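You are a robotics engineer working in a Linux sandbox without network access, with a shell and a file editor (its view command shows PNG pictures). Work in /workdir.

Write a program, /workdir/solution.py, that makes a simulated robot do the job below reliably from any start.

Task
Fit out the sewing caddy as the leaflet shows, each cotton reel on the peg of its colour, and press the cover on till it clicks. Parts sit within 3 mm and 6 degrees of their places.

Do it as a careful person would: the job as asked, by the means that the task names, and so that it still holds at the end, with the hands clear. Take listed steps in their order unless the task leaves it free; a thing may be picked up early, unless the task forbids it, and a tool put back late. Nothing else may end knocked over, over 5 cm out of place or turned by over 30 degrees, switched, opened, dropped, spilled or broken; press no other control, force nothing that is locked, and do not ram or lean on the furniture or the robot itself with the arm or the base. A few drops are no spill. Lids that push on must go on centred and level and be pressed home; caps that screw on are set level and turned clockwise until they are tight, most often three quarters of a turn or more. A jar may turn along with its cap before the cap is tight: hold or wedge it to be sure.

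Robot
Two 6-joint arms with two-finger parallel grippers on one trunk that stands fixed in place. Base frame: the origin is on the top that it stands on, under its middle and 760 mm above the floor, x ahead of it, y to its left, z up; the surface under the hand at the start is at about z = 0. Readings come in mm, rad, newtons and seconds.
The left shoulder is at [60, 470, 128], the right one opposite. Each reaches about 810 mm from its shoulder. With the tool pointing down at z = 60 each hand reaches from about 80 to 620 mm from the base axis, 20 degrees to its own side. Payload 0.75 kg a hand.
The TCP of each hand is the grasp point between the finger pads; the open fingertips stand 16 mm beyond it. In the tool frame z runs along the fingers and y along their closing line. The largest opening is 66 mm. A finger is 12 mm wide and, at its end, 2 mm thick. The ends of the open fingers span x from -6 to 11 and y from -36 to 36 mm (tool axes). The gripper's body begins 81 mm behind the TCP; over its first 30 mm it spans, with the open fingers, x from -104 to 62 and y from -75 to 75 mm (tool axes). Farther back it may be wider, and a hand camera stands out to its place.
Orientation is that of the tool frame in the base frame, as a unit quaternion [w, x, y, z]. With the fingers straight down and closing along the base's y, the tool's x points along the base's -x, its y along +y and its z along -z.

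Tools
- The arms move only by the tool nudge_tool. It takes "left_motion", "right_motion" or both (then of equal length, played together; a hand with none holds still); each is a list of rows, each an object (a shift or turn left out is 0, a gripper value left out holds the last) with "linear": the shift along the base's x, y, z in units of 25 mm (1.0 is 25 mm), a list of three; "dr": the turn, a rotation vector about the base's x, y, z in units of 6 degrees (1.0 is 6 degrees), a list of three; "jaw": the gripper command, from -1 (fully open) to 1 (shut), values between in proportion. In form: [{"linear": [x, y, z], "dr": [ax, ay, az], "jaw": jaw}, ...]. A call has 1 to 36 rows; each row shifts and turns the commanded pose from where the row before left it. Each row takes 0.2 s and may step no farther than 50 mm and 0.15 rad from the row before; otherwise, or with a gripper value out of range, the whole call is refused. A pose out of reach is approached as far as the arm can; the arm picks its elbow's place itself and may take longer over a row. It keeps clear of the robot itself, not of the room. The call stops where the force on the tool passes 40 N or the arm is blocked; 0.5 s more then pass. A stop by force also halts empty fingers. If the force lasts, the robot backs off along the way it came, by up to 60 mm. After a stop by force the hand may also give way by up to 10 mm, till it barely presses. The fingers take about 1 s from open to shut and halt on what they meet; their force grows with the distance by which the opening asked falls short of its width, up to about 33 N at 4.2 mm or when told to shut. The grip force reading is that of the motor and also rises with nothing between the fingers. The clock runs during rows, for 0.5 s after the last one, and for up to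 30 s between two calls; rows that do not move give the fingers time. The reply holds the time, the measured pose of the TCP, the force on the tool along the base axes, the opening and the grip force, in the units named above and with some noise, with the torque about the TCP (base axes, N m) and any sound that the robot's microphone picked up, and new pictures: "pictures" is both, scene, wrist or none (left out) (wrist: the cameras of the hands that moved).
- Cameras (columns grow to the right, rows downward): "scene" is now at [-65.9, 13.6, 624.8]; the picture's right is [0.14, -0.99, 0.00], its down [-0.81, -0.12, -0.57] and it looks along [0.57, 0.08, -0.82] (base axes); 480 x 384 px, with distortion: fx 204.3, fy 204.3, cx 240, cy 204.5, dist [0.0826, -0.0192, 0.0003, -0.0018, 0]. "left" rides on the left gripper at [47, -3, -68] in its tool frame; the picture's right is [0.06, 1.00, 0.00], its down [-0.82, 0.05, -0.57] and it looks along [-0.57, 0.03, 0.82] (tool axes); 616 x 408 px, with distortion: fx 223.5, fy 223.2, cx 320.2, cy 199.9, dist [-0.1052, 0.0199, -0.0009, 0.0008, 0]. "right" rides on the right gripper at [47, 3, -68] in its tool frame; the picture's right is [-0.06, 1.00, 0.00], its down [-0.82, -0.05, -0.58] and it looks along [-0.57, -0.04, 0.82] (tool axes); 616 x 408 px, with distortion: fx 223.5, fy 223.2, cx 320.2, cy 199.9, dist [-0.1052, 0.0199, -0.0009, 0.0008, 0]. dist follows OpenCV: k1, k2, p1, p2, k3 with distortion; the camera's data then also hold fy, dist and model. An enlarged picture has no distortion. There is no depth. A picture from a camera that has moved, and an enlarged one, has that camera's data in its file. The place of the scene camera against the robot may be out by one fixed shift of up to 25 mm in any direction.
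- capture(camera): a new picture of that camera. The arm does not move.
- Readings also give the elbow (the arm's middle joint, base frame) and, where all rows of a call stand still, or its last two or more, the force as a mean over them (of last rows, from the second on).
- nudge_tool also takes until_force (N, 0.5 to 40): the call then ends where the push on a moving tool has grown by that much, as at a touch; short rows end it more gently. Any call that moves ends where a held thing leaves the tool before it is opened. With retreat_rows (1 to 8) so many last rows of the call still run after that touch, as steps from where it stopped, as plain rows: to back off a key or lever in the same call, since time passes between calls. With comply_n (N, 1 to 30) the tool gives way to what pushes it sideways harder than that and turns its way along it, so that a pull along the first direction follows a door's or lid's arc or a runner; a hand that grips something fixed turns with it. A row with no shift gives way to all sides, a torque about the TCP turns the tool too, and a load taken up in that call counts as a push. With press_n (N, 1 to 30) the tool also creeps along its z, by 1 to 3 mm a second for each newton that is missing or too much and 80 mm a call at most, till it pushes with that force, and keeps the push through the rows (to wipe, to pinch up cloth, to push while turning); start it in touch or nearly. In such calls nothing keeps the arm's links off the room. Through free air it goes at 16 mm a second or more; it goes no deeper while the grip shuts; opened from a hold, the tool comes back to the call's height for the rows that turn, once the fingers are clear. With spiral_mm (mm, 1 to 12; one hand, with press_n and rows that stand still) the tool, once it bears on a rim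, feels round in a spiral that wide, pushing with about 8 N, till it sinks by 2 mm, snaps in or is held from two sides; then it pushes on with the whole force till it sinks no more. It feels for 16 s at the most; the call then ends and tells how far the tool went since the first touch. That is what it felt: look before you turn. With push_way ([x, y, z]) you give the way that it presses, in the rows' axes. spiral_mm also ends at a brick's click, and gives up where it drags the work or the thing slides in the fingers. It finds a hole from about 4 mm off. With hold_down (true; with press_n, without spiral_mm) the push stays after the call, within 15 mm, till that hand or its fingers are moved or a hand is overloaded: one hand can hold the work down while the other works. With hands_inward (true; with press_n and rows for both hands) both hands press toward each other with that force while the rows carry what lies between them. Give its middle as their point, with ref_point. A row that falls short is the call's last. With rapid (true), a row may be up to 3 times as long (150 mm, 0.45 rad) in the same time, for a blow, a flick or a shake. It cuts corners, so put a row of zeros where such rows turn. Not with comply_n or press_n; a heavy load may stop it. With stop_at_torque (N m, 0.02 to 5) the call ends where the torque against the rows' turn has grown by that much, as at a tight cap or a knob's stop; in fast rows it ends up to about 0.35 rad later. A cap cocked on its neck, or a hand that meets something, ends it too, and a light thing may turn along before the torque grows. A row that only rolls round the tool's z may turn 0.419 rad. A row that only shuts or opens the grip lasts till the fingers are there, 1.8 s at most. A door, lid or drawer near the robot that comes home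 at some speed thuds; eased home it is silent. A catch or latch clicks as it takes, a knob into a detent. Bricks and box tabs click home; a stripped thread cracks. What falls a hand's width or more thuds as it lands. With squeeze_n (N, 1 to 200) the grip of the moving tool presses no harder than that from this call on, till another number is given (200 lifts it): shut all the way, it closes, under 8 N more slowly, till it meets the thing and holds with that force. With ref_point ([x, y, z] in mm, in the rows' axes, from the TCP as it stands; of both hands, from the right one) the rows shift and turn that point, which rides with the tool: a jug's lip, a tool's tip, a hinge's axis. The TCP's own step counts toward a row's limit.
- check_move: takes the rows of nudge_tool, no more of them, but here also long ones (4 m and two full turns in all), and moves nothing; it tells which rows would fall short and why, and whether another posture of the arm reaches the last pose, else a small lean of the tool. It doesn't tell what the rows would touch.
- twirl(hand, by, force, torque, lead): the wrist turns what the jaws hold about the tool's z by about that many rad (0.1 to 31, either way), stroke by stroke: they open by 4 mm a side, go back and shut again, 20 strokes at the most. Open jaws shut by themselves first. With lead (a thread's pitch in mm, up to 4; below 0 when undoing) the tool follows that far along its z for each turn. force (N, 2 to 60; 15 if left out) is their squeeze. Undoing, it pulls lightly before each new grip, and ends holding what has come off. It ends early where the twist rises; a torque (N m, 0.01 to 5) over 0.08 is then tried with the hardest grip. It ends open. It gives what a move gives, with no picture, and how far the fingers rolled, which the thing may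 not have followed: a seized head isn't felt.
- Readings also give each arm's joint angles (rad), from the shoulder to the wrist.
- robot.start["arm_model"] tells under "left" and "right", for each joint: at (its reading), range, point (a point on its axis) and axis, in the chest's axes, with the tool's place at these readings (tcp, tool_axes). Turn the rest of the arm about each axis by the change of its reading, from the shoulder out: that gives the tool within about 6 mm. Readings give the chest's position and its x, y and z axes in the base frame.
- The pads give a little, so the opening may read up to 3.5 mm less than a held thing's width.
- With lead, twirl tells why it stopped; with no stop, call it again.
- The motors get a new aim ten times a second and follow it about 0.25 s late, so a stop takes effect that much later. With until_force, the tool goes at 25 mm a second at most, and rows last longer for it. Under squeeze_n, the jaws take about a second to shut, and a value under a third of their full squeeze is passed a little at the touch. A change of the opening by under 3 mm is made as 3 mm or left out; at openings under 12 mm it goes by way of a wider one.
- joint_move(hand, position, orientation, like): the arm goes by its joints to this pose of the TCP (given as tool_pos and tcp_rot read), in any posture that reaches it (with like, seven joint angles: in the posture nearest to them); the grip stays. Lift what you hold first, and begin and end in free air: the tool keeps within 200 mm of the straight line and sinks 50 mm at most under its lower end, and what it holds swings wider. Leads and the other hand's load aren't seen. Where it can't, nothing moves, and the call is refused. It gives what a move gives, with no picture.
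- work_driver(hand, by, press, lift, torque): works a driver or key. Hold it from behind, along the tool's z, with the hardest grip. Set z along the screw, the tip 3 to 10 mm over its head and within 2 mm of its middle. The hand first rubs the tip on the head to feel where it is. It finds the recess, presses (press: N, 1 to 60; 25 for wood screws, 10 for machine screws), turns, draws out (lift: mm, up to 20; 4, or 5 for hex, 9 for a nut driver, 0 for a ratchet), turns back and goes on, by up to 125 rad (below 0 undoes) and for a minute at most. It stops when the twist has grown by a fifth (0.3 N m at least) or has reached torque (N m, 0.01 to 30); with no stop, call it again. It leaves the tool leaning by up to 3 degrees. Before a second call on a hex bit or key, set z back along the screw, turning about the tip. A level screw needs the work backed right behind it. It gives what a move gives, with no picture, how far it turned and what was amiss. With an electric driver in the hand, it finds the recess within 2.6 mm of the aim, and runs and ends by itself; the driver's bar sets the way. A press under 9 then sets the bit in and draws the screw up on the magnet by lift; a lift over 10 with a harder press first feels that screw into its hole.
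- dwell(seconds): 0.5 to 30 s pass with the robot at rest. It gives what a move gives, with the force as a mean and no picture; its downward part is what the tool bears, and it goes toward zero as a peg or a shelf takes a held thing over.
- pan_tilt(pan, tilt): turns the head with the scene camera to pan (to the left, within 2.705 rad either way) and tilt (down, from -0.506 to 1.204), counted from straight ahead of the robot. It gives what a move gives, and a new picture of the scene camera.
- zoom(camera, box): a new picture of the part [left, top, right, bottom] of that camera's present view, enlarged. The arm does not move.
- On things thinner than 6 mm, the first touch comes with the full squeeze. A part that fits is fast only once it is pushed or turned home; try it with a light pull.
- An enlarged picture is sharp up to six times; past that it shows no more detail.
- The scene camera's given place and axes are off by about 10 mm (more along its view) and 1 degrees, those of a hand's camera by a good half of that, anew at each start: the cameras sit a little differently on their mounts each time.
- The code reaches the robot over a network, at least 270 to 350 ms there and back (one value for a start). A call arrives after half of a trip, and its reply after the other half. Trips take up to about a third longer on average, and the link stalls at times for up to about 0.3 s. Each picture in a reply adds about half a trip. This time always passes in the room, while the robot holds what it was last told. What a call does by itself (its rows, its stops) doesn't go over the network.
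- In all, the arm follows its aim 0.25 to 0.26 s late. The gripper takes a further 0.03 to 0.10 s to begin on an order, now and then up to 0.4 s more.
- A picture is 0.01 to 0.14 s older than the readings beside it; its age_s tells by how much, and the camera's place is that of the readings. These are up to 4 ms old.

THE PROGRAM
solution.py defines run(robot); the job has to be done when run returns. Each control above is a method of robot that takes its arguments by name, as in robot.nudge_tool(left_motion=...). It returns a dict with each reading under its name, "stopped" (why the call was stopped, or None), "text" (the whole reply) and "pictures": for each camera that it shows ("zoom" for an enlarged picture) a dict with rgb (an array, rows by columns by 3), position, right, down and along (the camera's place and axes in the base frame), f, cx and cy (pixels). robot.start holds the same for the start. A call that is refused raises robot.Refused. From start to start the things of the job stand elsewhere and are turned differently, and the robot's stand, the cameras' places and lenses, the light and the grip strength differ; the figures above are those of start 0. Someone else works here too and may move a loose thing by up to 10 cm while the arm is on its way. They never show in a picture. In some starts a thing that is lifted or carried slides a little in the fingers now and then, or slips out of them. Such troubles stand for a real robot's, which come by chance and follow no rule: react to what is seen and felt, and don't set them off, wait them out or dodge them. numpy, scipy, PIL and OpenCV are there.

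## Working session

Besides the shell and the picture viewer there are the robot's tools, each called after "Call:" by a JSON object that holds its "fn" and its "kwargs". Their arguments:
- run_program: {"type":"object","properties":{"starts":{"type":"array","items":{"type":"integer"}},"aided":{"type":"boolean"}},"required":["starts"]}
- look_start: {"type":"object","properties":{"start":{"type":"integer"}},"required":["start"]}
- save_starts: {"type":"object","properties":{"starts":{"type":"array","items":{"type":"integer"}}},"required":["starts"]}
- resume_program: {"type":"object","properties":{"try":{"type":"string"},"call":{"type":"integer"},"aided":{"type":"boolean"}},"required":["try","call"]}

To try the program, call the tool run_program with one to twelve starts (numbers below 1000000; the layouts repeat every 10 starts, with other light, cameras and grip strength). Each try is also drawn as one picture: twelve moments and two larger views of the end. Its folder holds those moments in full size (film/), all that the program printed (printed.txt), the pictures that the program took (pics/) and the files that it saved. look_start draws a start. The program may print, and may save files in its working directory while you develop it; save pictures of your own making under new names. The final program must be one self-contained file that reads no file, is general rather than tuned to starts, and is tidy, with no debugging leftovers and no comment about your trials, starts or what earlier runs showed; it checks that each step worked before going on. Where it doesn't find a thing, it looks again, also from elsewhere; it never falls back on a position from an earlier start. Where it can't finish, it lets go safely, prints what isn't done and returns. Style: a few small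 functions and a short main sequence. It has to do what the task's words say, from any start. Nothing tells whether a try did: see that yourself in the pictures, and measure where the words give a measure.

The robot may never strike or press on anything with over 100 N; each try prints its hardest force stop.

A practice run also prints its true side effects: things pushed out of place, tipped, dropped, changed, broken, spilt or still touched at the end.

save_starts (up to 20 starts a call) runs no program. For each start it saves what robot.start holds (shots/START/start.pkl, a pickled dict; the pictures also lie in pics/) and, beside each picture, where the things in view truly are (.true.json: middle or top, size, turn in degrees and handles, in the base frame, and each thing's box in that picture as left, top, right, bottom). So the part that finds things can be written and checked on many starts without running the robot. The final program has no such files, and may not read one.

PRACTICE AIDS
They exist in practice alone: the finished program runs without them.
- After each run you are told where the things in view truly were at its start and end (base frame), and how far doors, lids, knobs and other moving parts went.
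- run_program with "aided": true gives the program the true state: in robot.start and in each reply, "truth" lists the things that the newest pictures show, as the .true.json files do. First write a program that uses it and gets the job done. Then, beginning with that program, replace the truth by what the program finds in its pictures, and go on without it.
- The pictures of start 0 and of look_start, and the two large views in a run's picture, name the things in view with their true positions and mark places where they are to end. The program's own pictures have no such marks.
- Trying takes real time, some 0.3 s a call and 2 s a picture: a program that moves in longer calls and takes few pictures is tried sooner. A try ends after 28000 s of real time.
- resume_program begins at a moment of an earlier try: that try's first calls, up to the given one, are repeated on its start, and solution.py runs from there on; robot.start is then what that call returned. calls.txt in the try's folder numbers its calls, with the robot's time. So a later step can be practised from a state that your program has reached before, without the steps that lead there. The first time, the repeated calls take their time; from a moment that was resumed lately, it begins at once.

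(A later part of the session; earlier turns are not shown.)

View /workdir/v/pre.png

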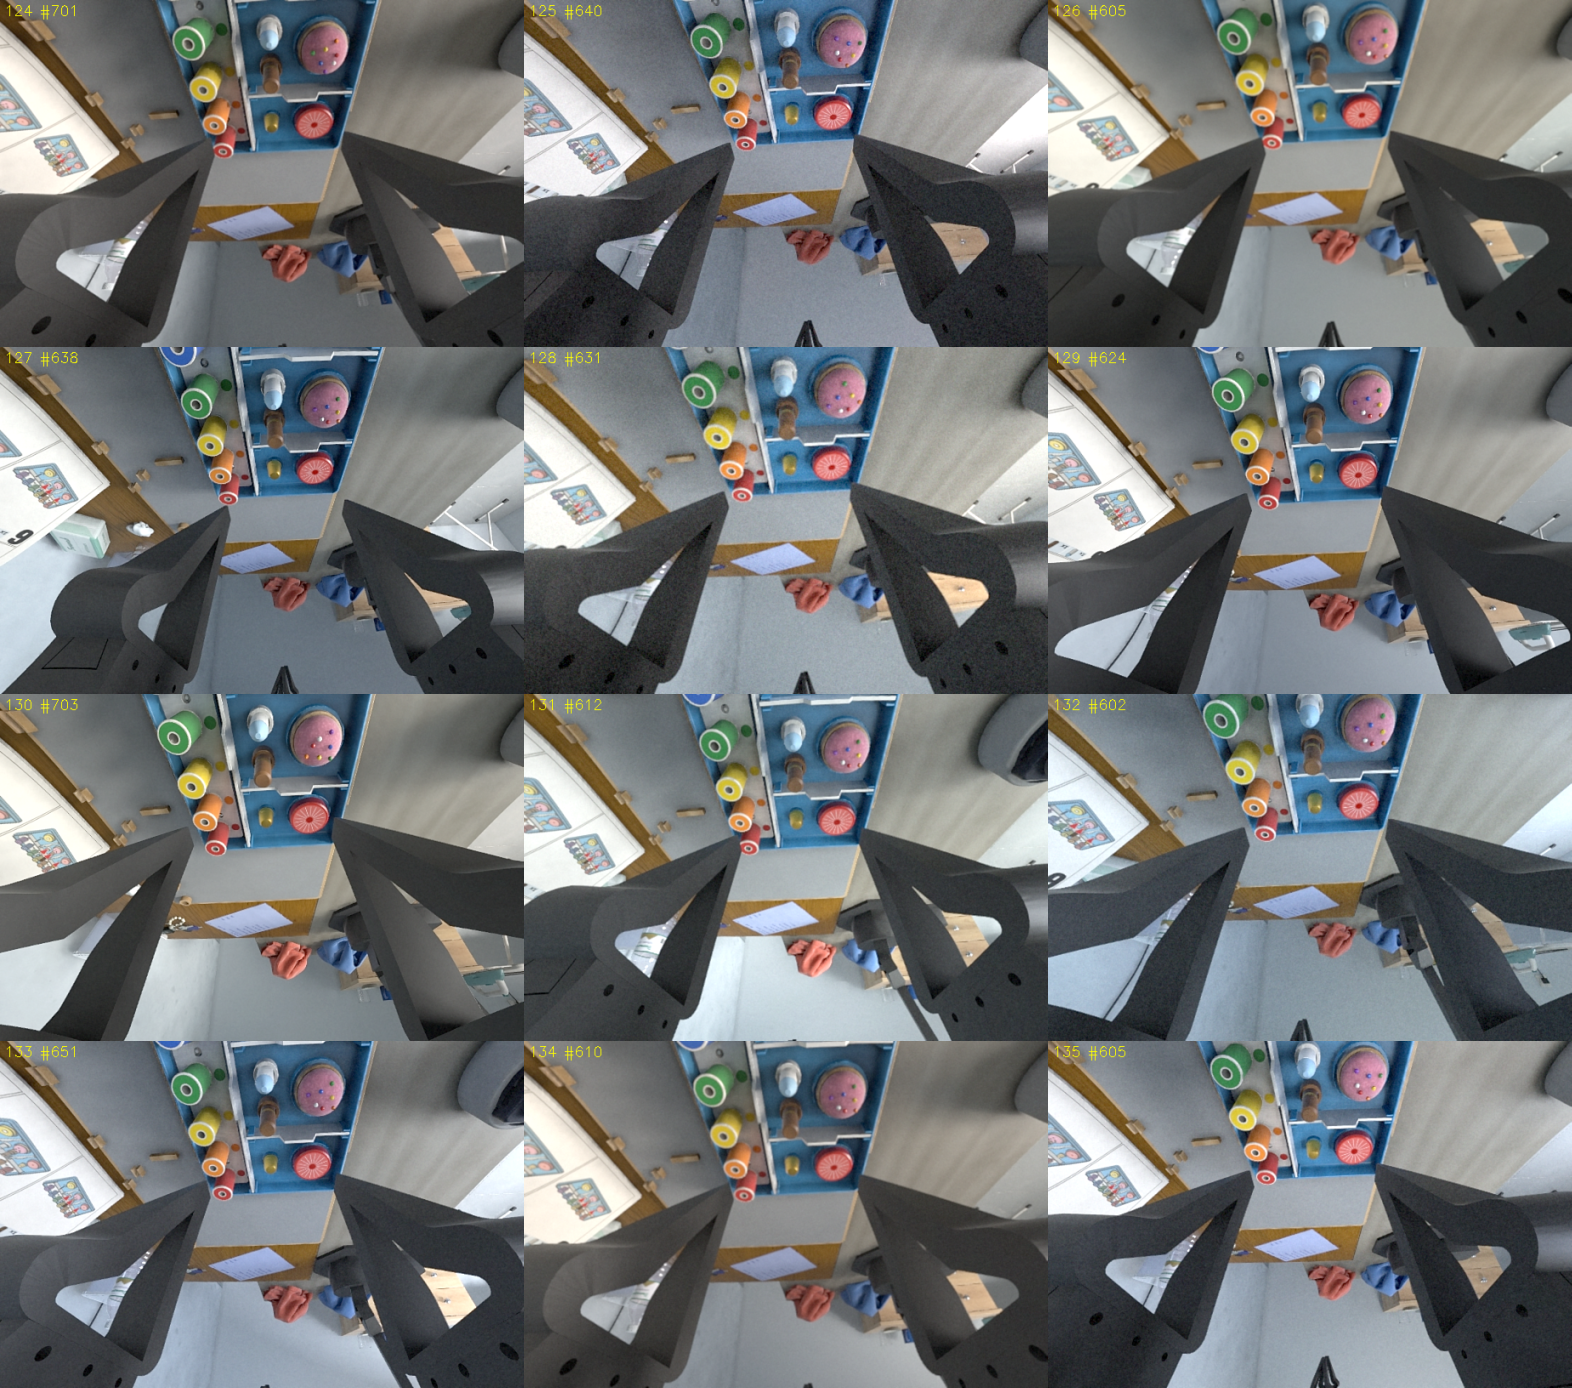

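View /workdir/v/post.png

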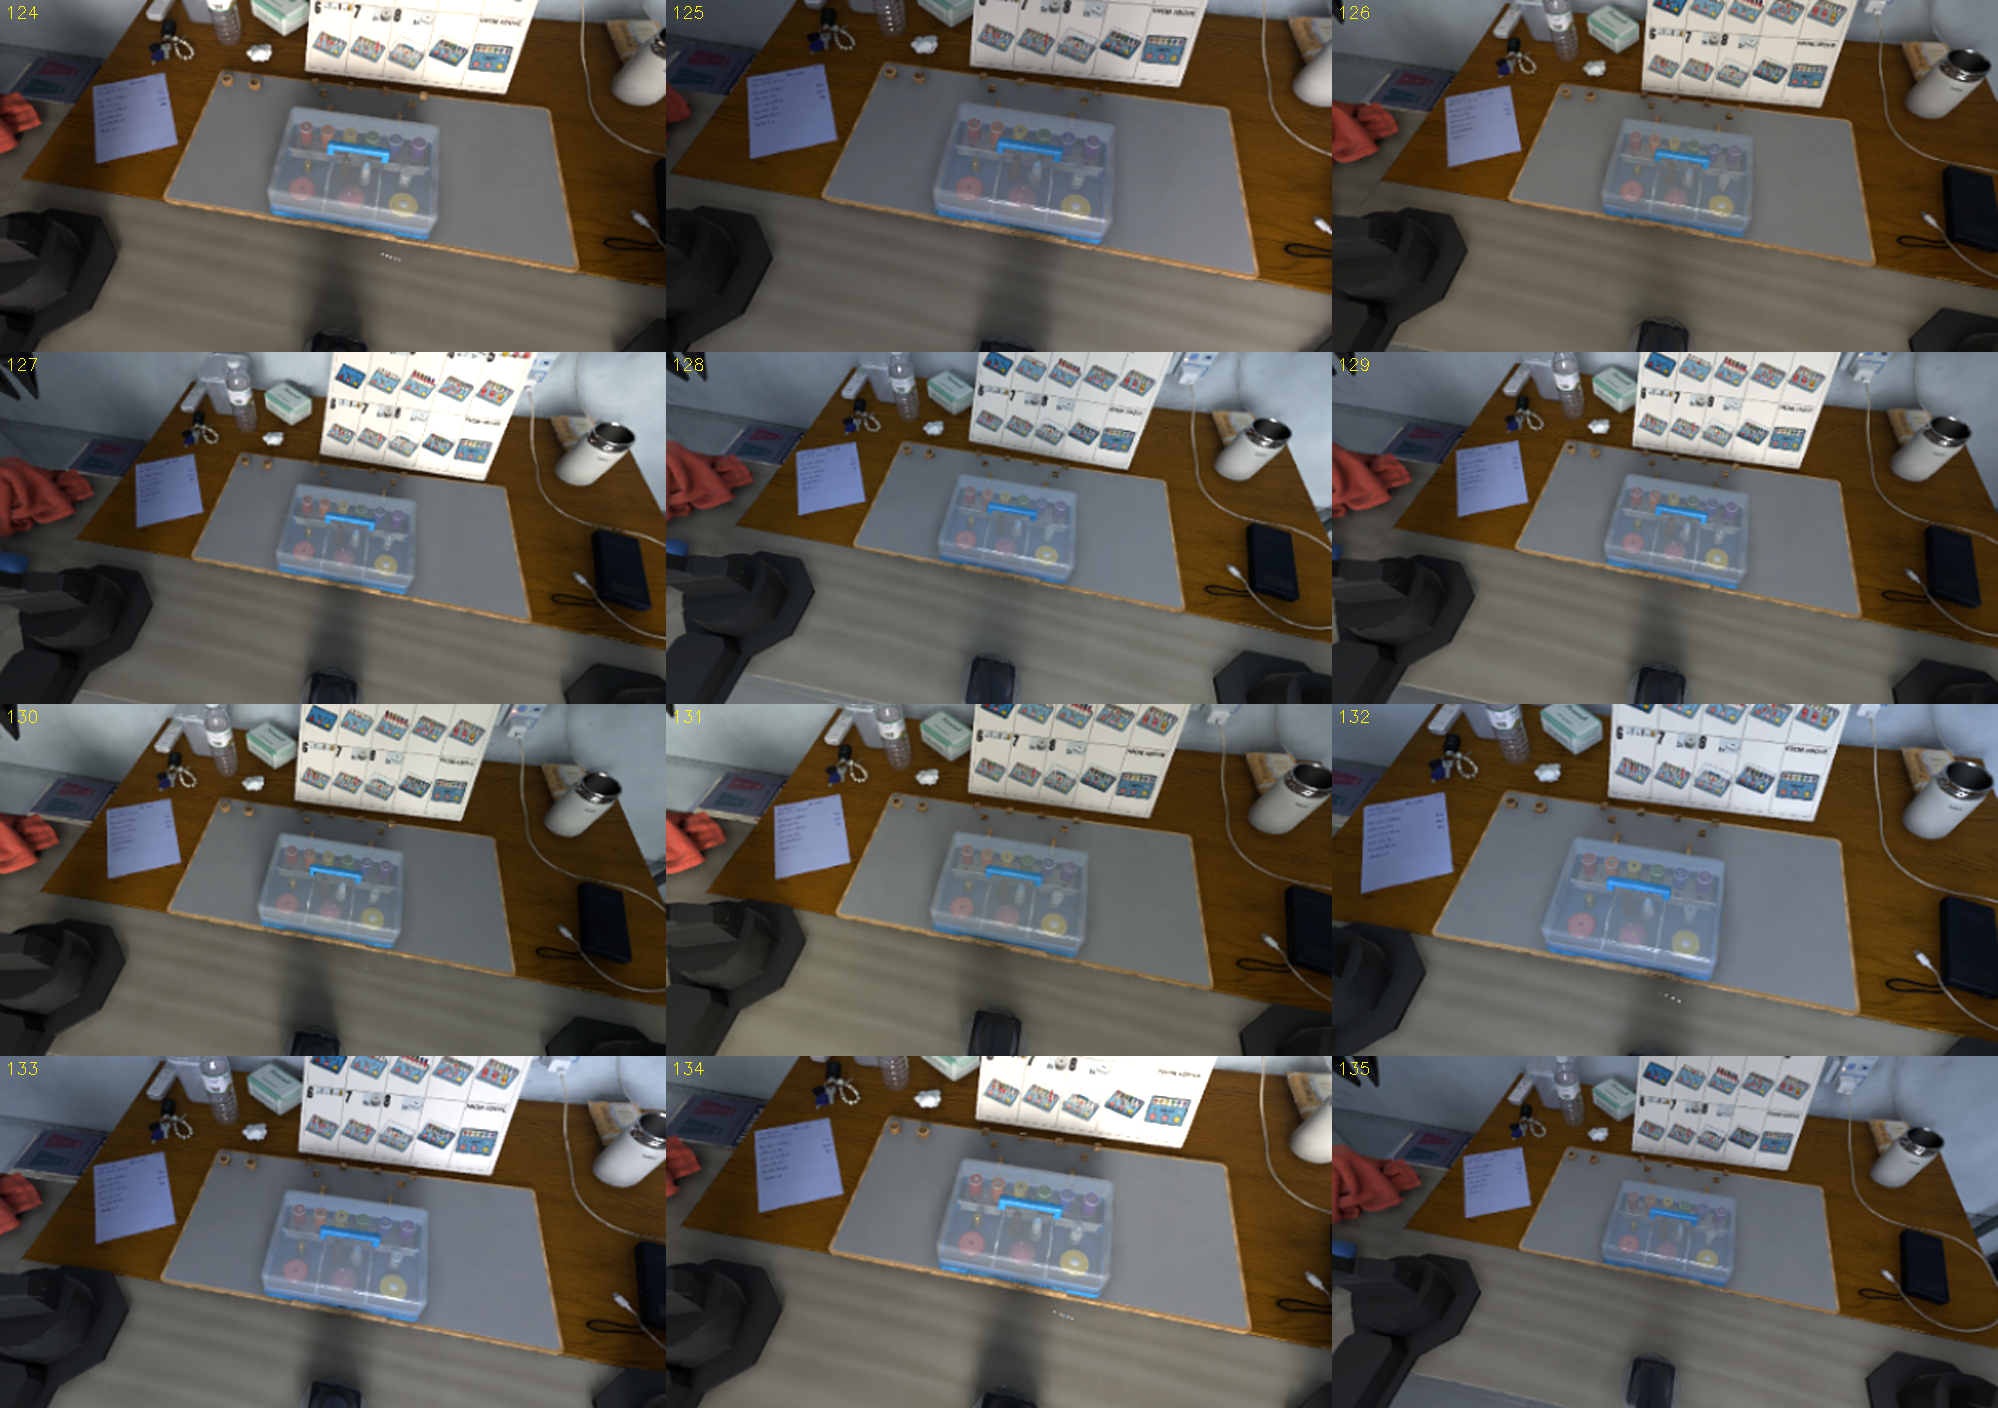

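View /workdir/v/b1.png

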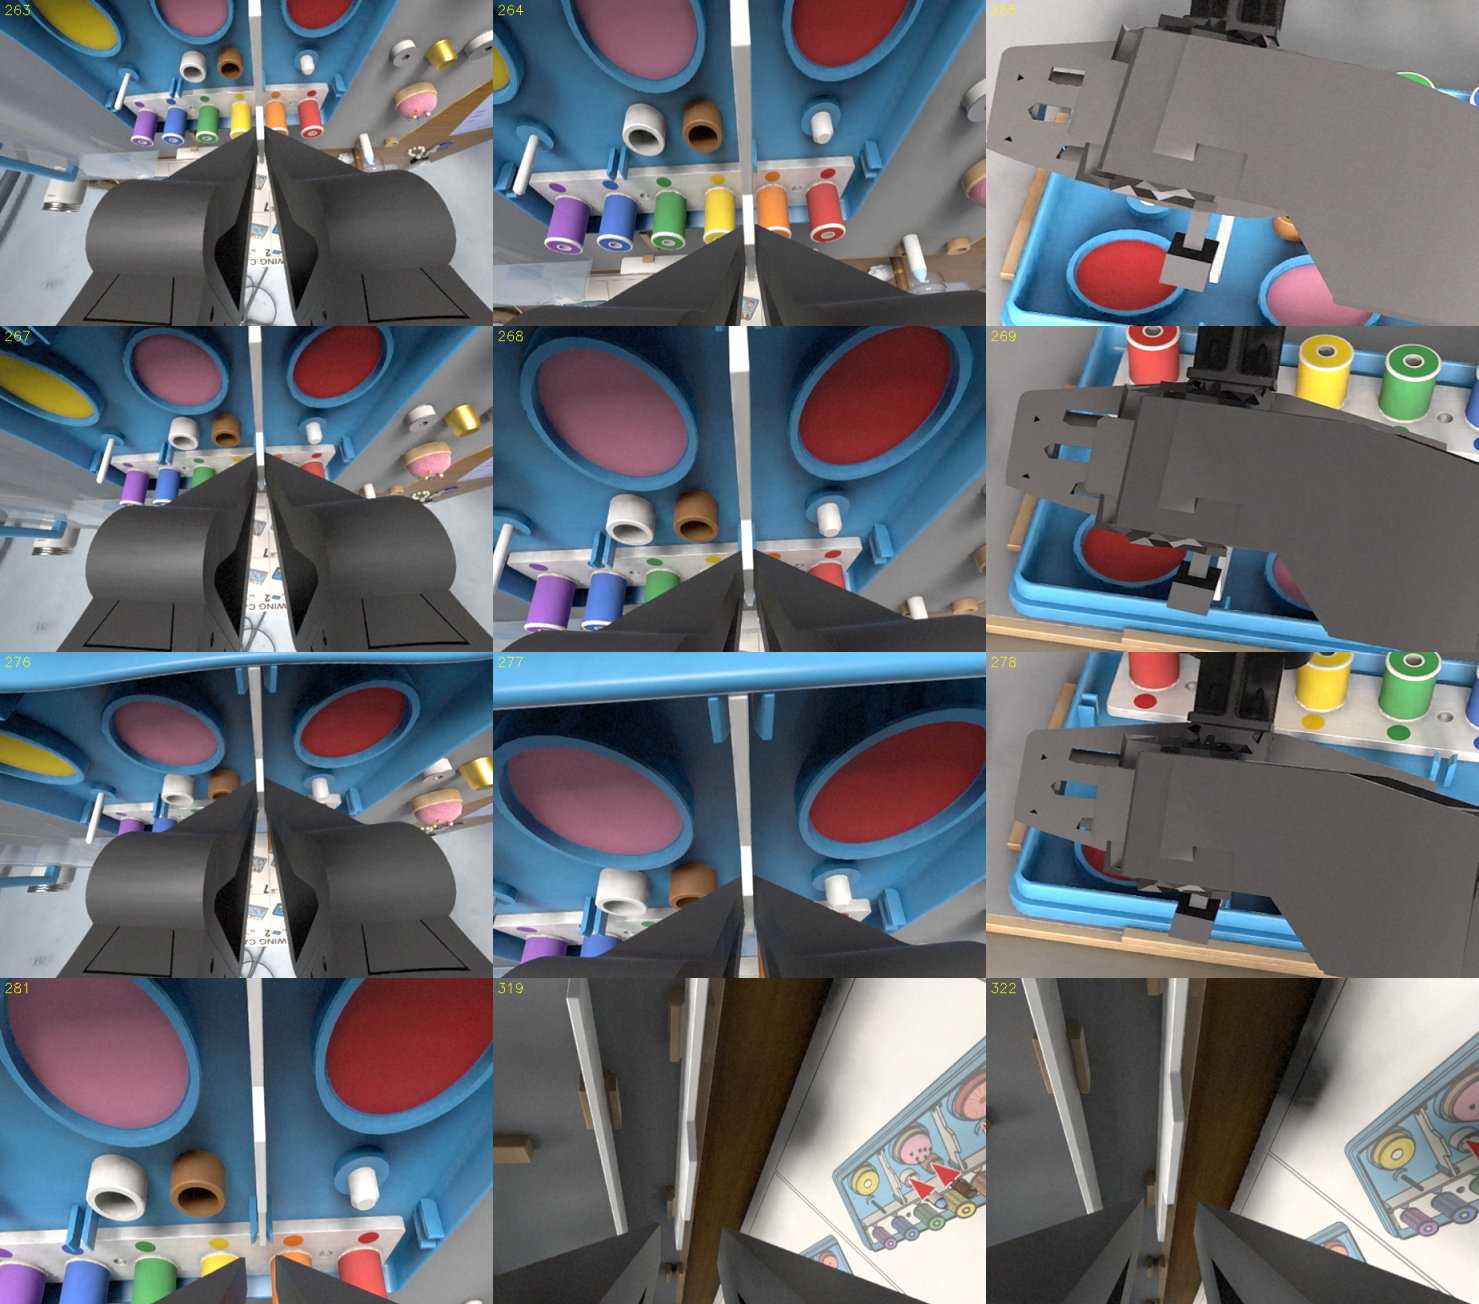

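View /workdir/v/b2.png

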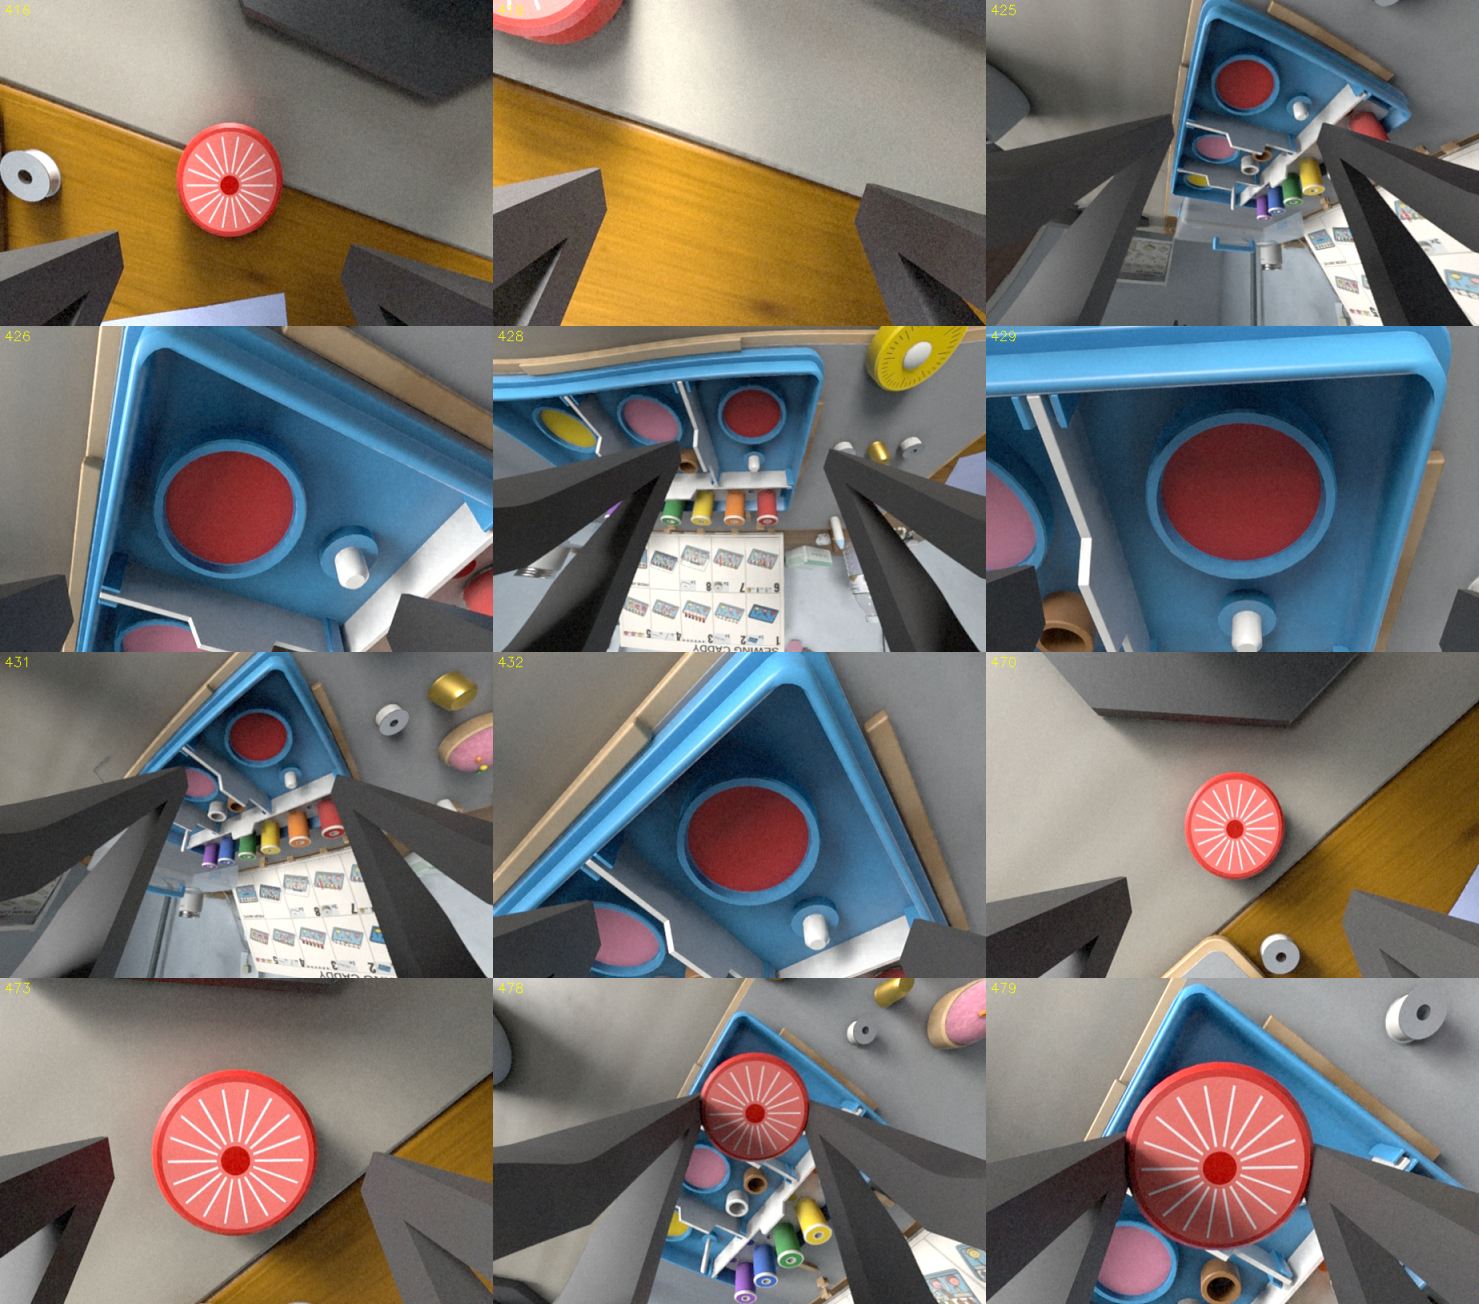

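View /workdir/v/b3.png

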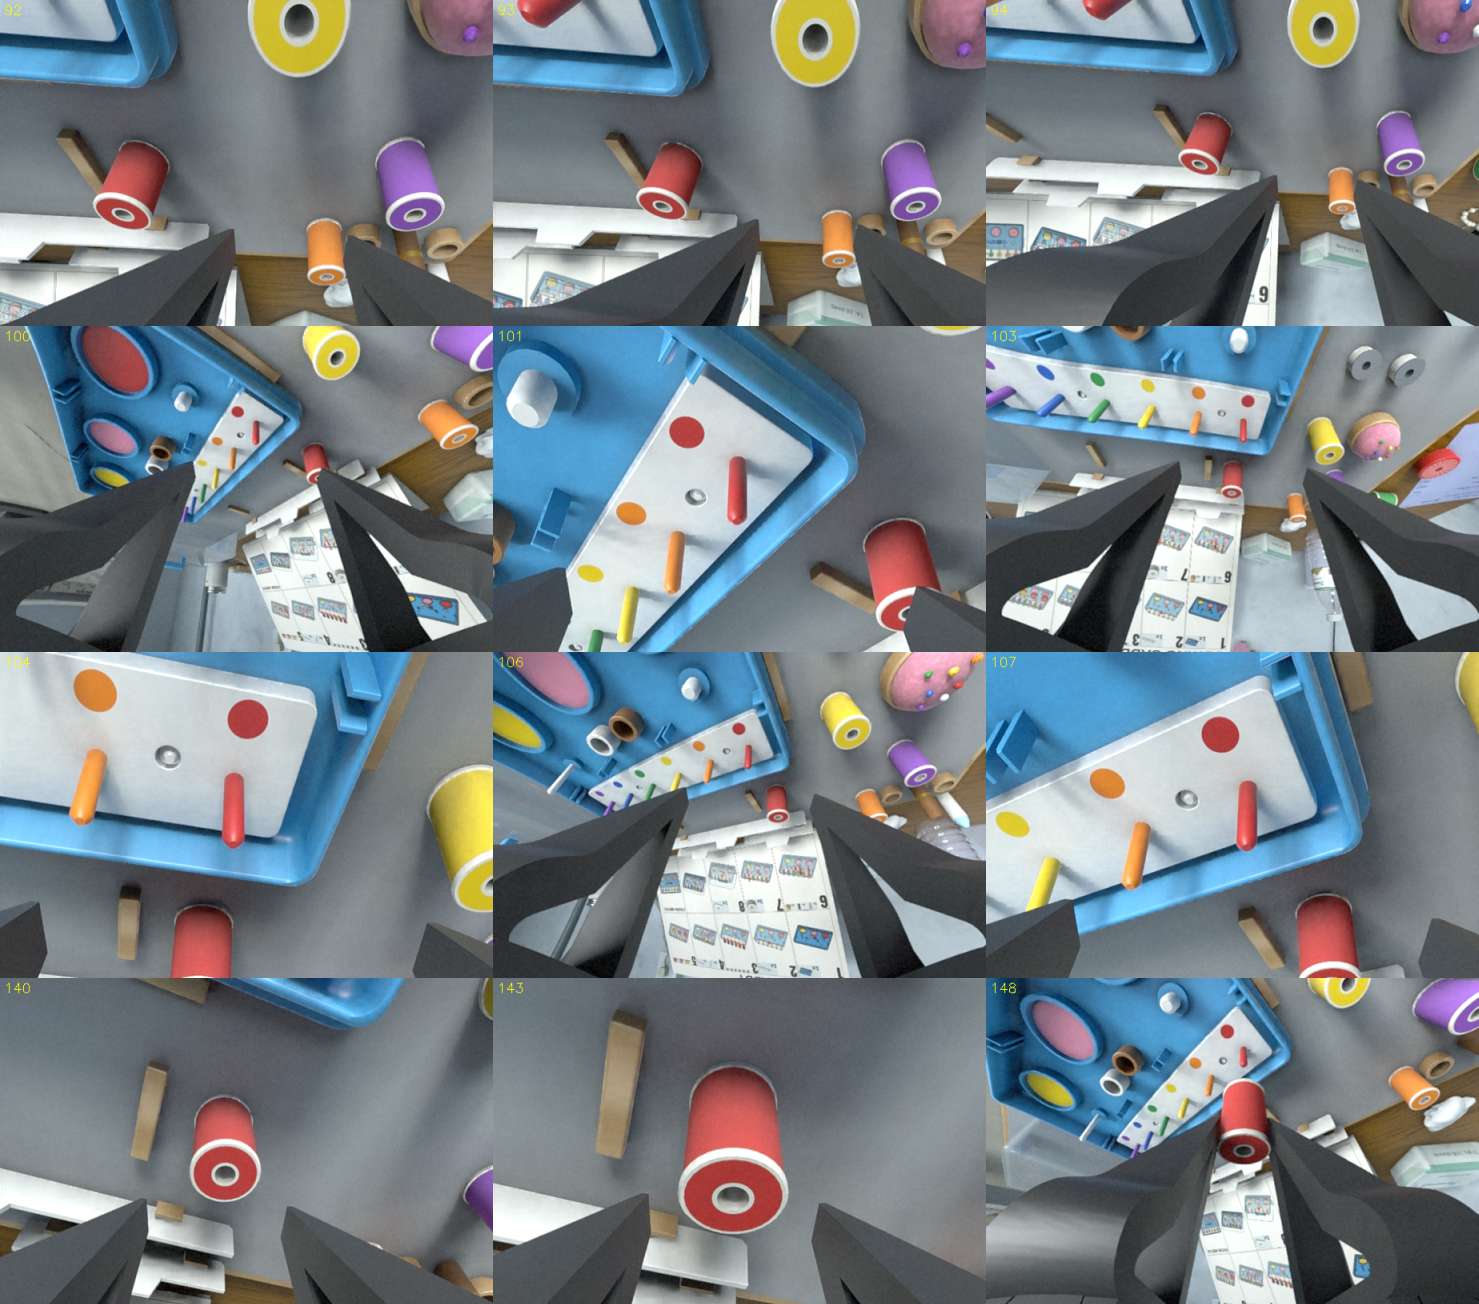

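View /workdir/v/b4.png

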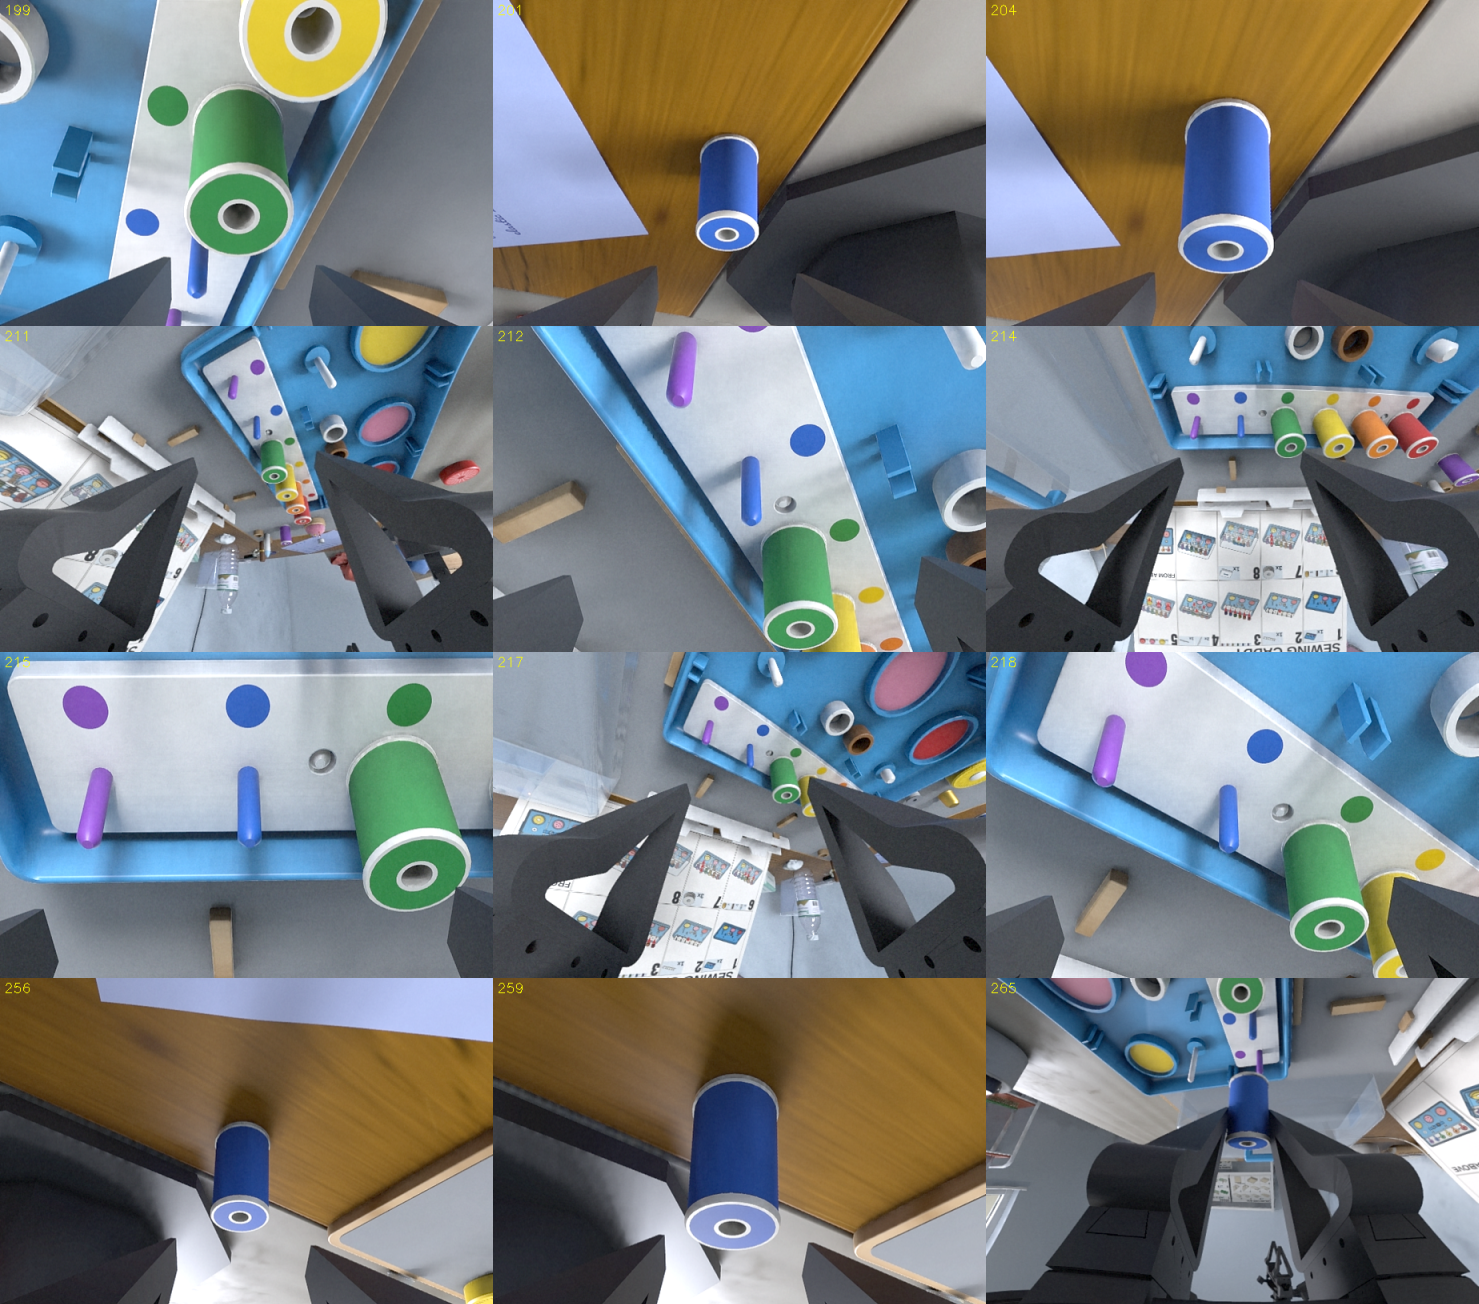

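```bash
cd /workdir; sed -n '200,212p;256,266p' runs/049_start133/calls.txt; cmp runs/049_start133/solution.py solution.py && echo "same program"; python3 -m py_compile solution.py && echo ok; grep -n "open(\|print(\|^import\|^from" solution.py
```

```text
200 325.7 s nudge_tool
201 326.0 s zoom
202 326.8 s check_move
203 329.0 s nudge_tool
204 329.3 s zoom
205 330.7 s nudge_tool
206 332.8 s nudge_tool
207 333.8 s joint_move
208 339.5 s nudge_tool
209 340.5 s joint_move
210 346.0 s nudge_tool
211 346.4 s capture
212 346.9 s zoom
256 402.4 s zoom
257 403.3 s check_move
258 406.0 s nudge_tool
259 406.4 s zoom
260 408.7 s nudge_tool
261 410.4 s nudge_tool
262 411.8 s nudge_tool
263 414.5 s nudge_tool
264 419.4 s nudge_tool
265 419.7 s capture
266 420.3 s zoom
same program
ok
9:import contextlib
10:import itertools
11:from collections import namedtuple
13:import cv2
14:import numpy as np
15:from scipy.spatial.transform import Rotation
1755:        print(f'Stopped: {trouble}. Not fitted:', ', '.join(step.kind.name for step in bench.todo))
```

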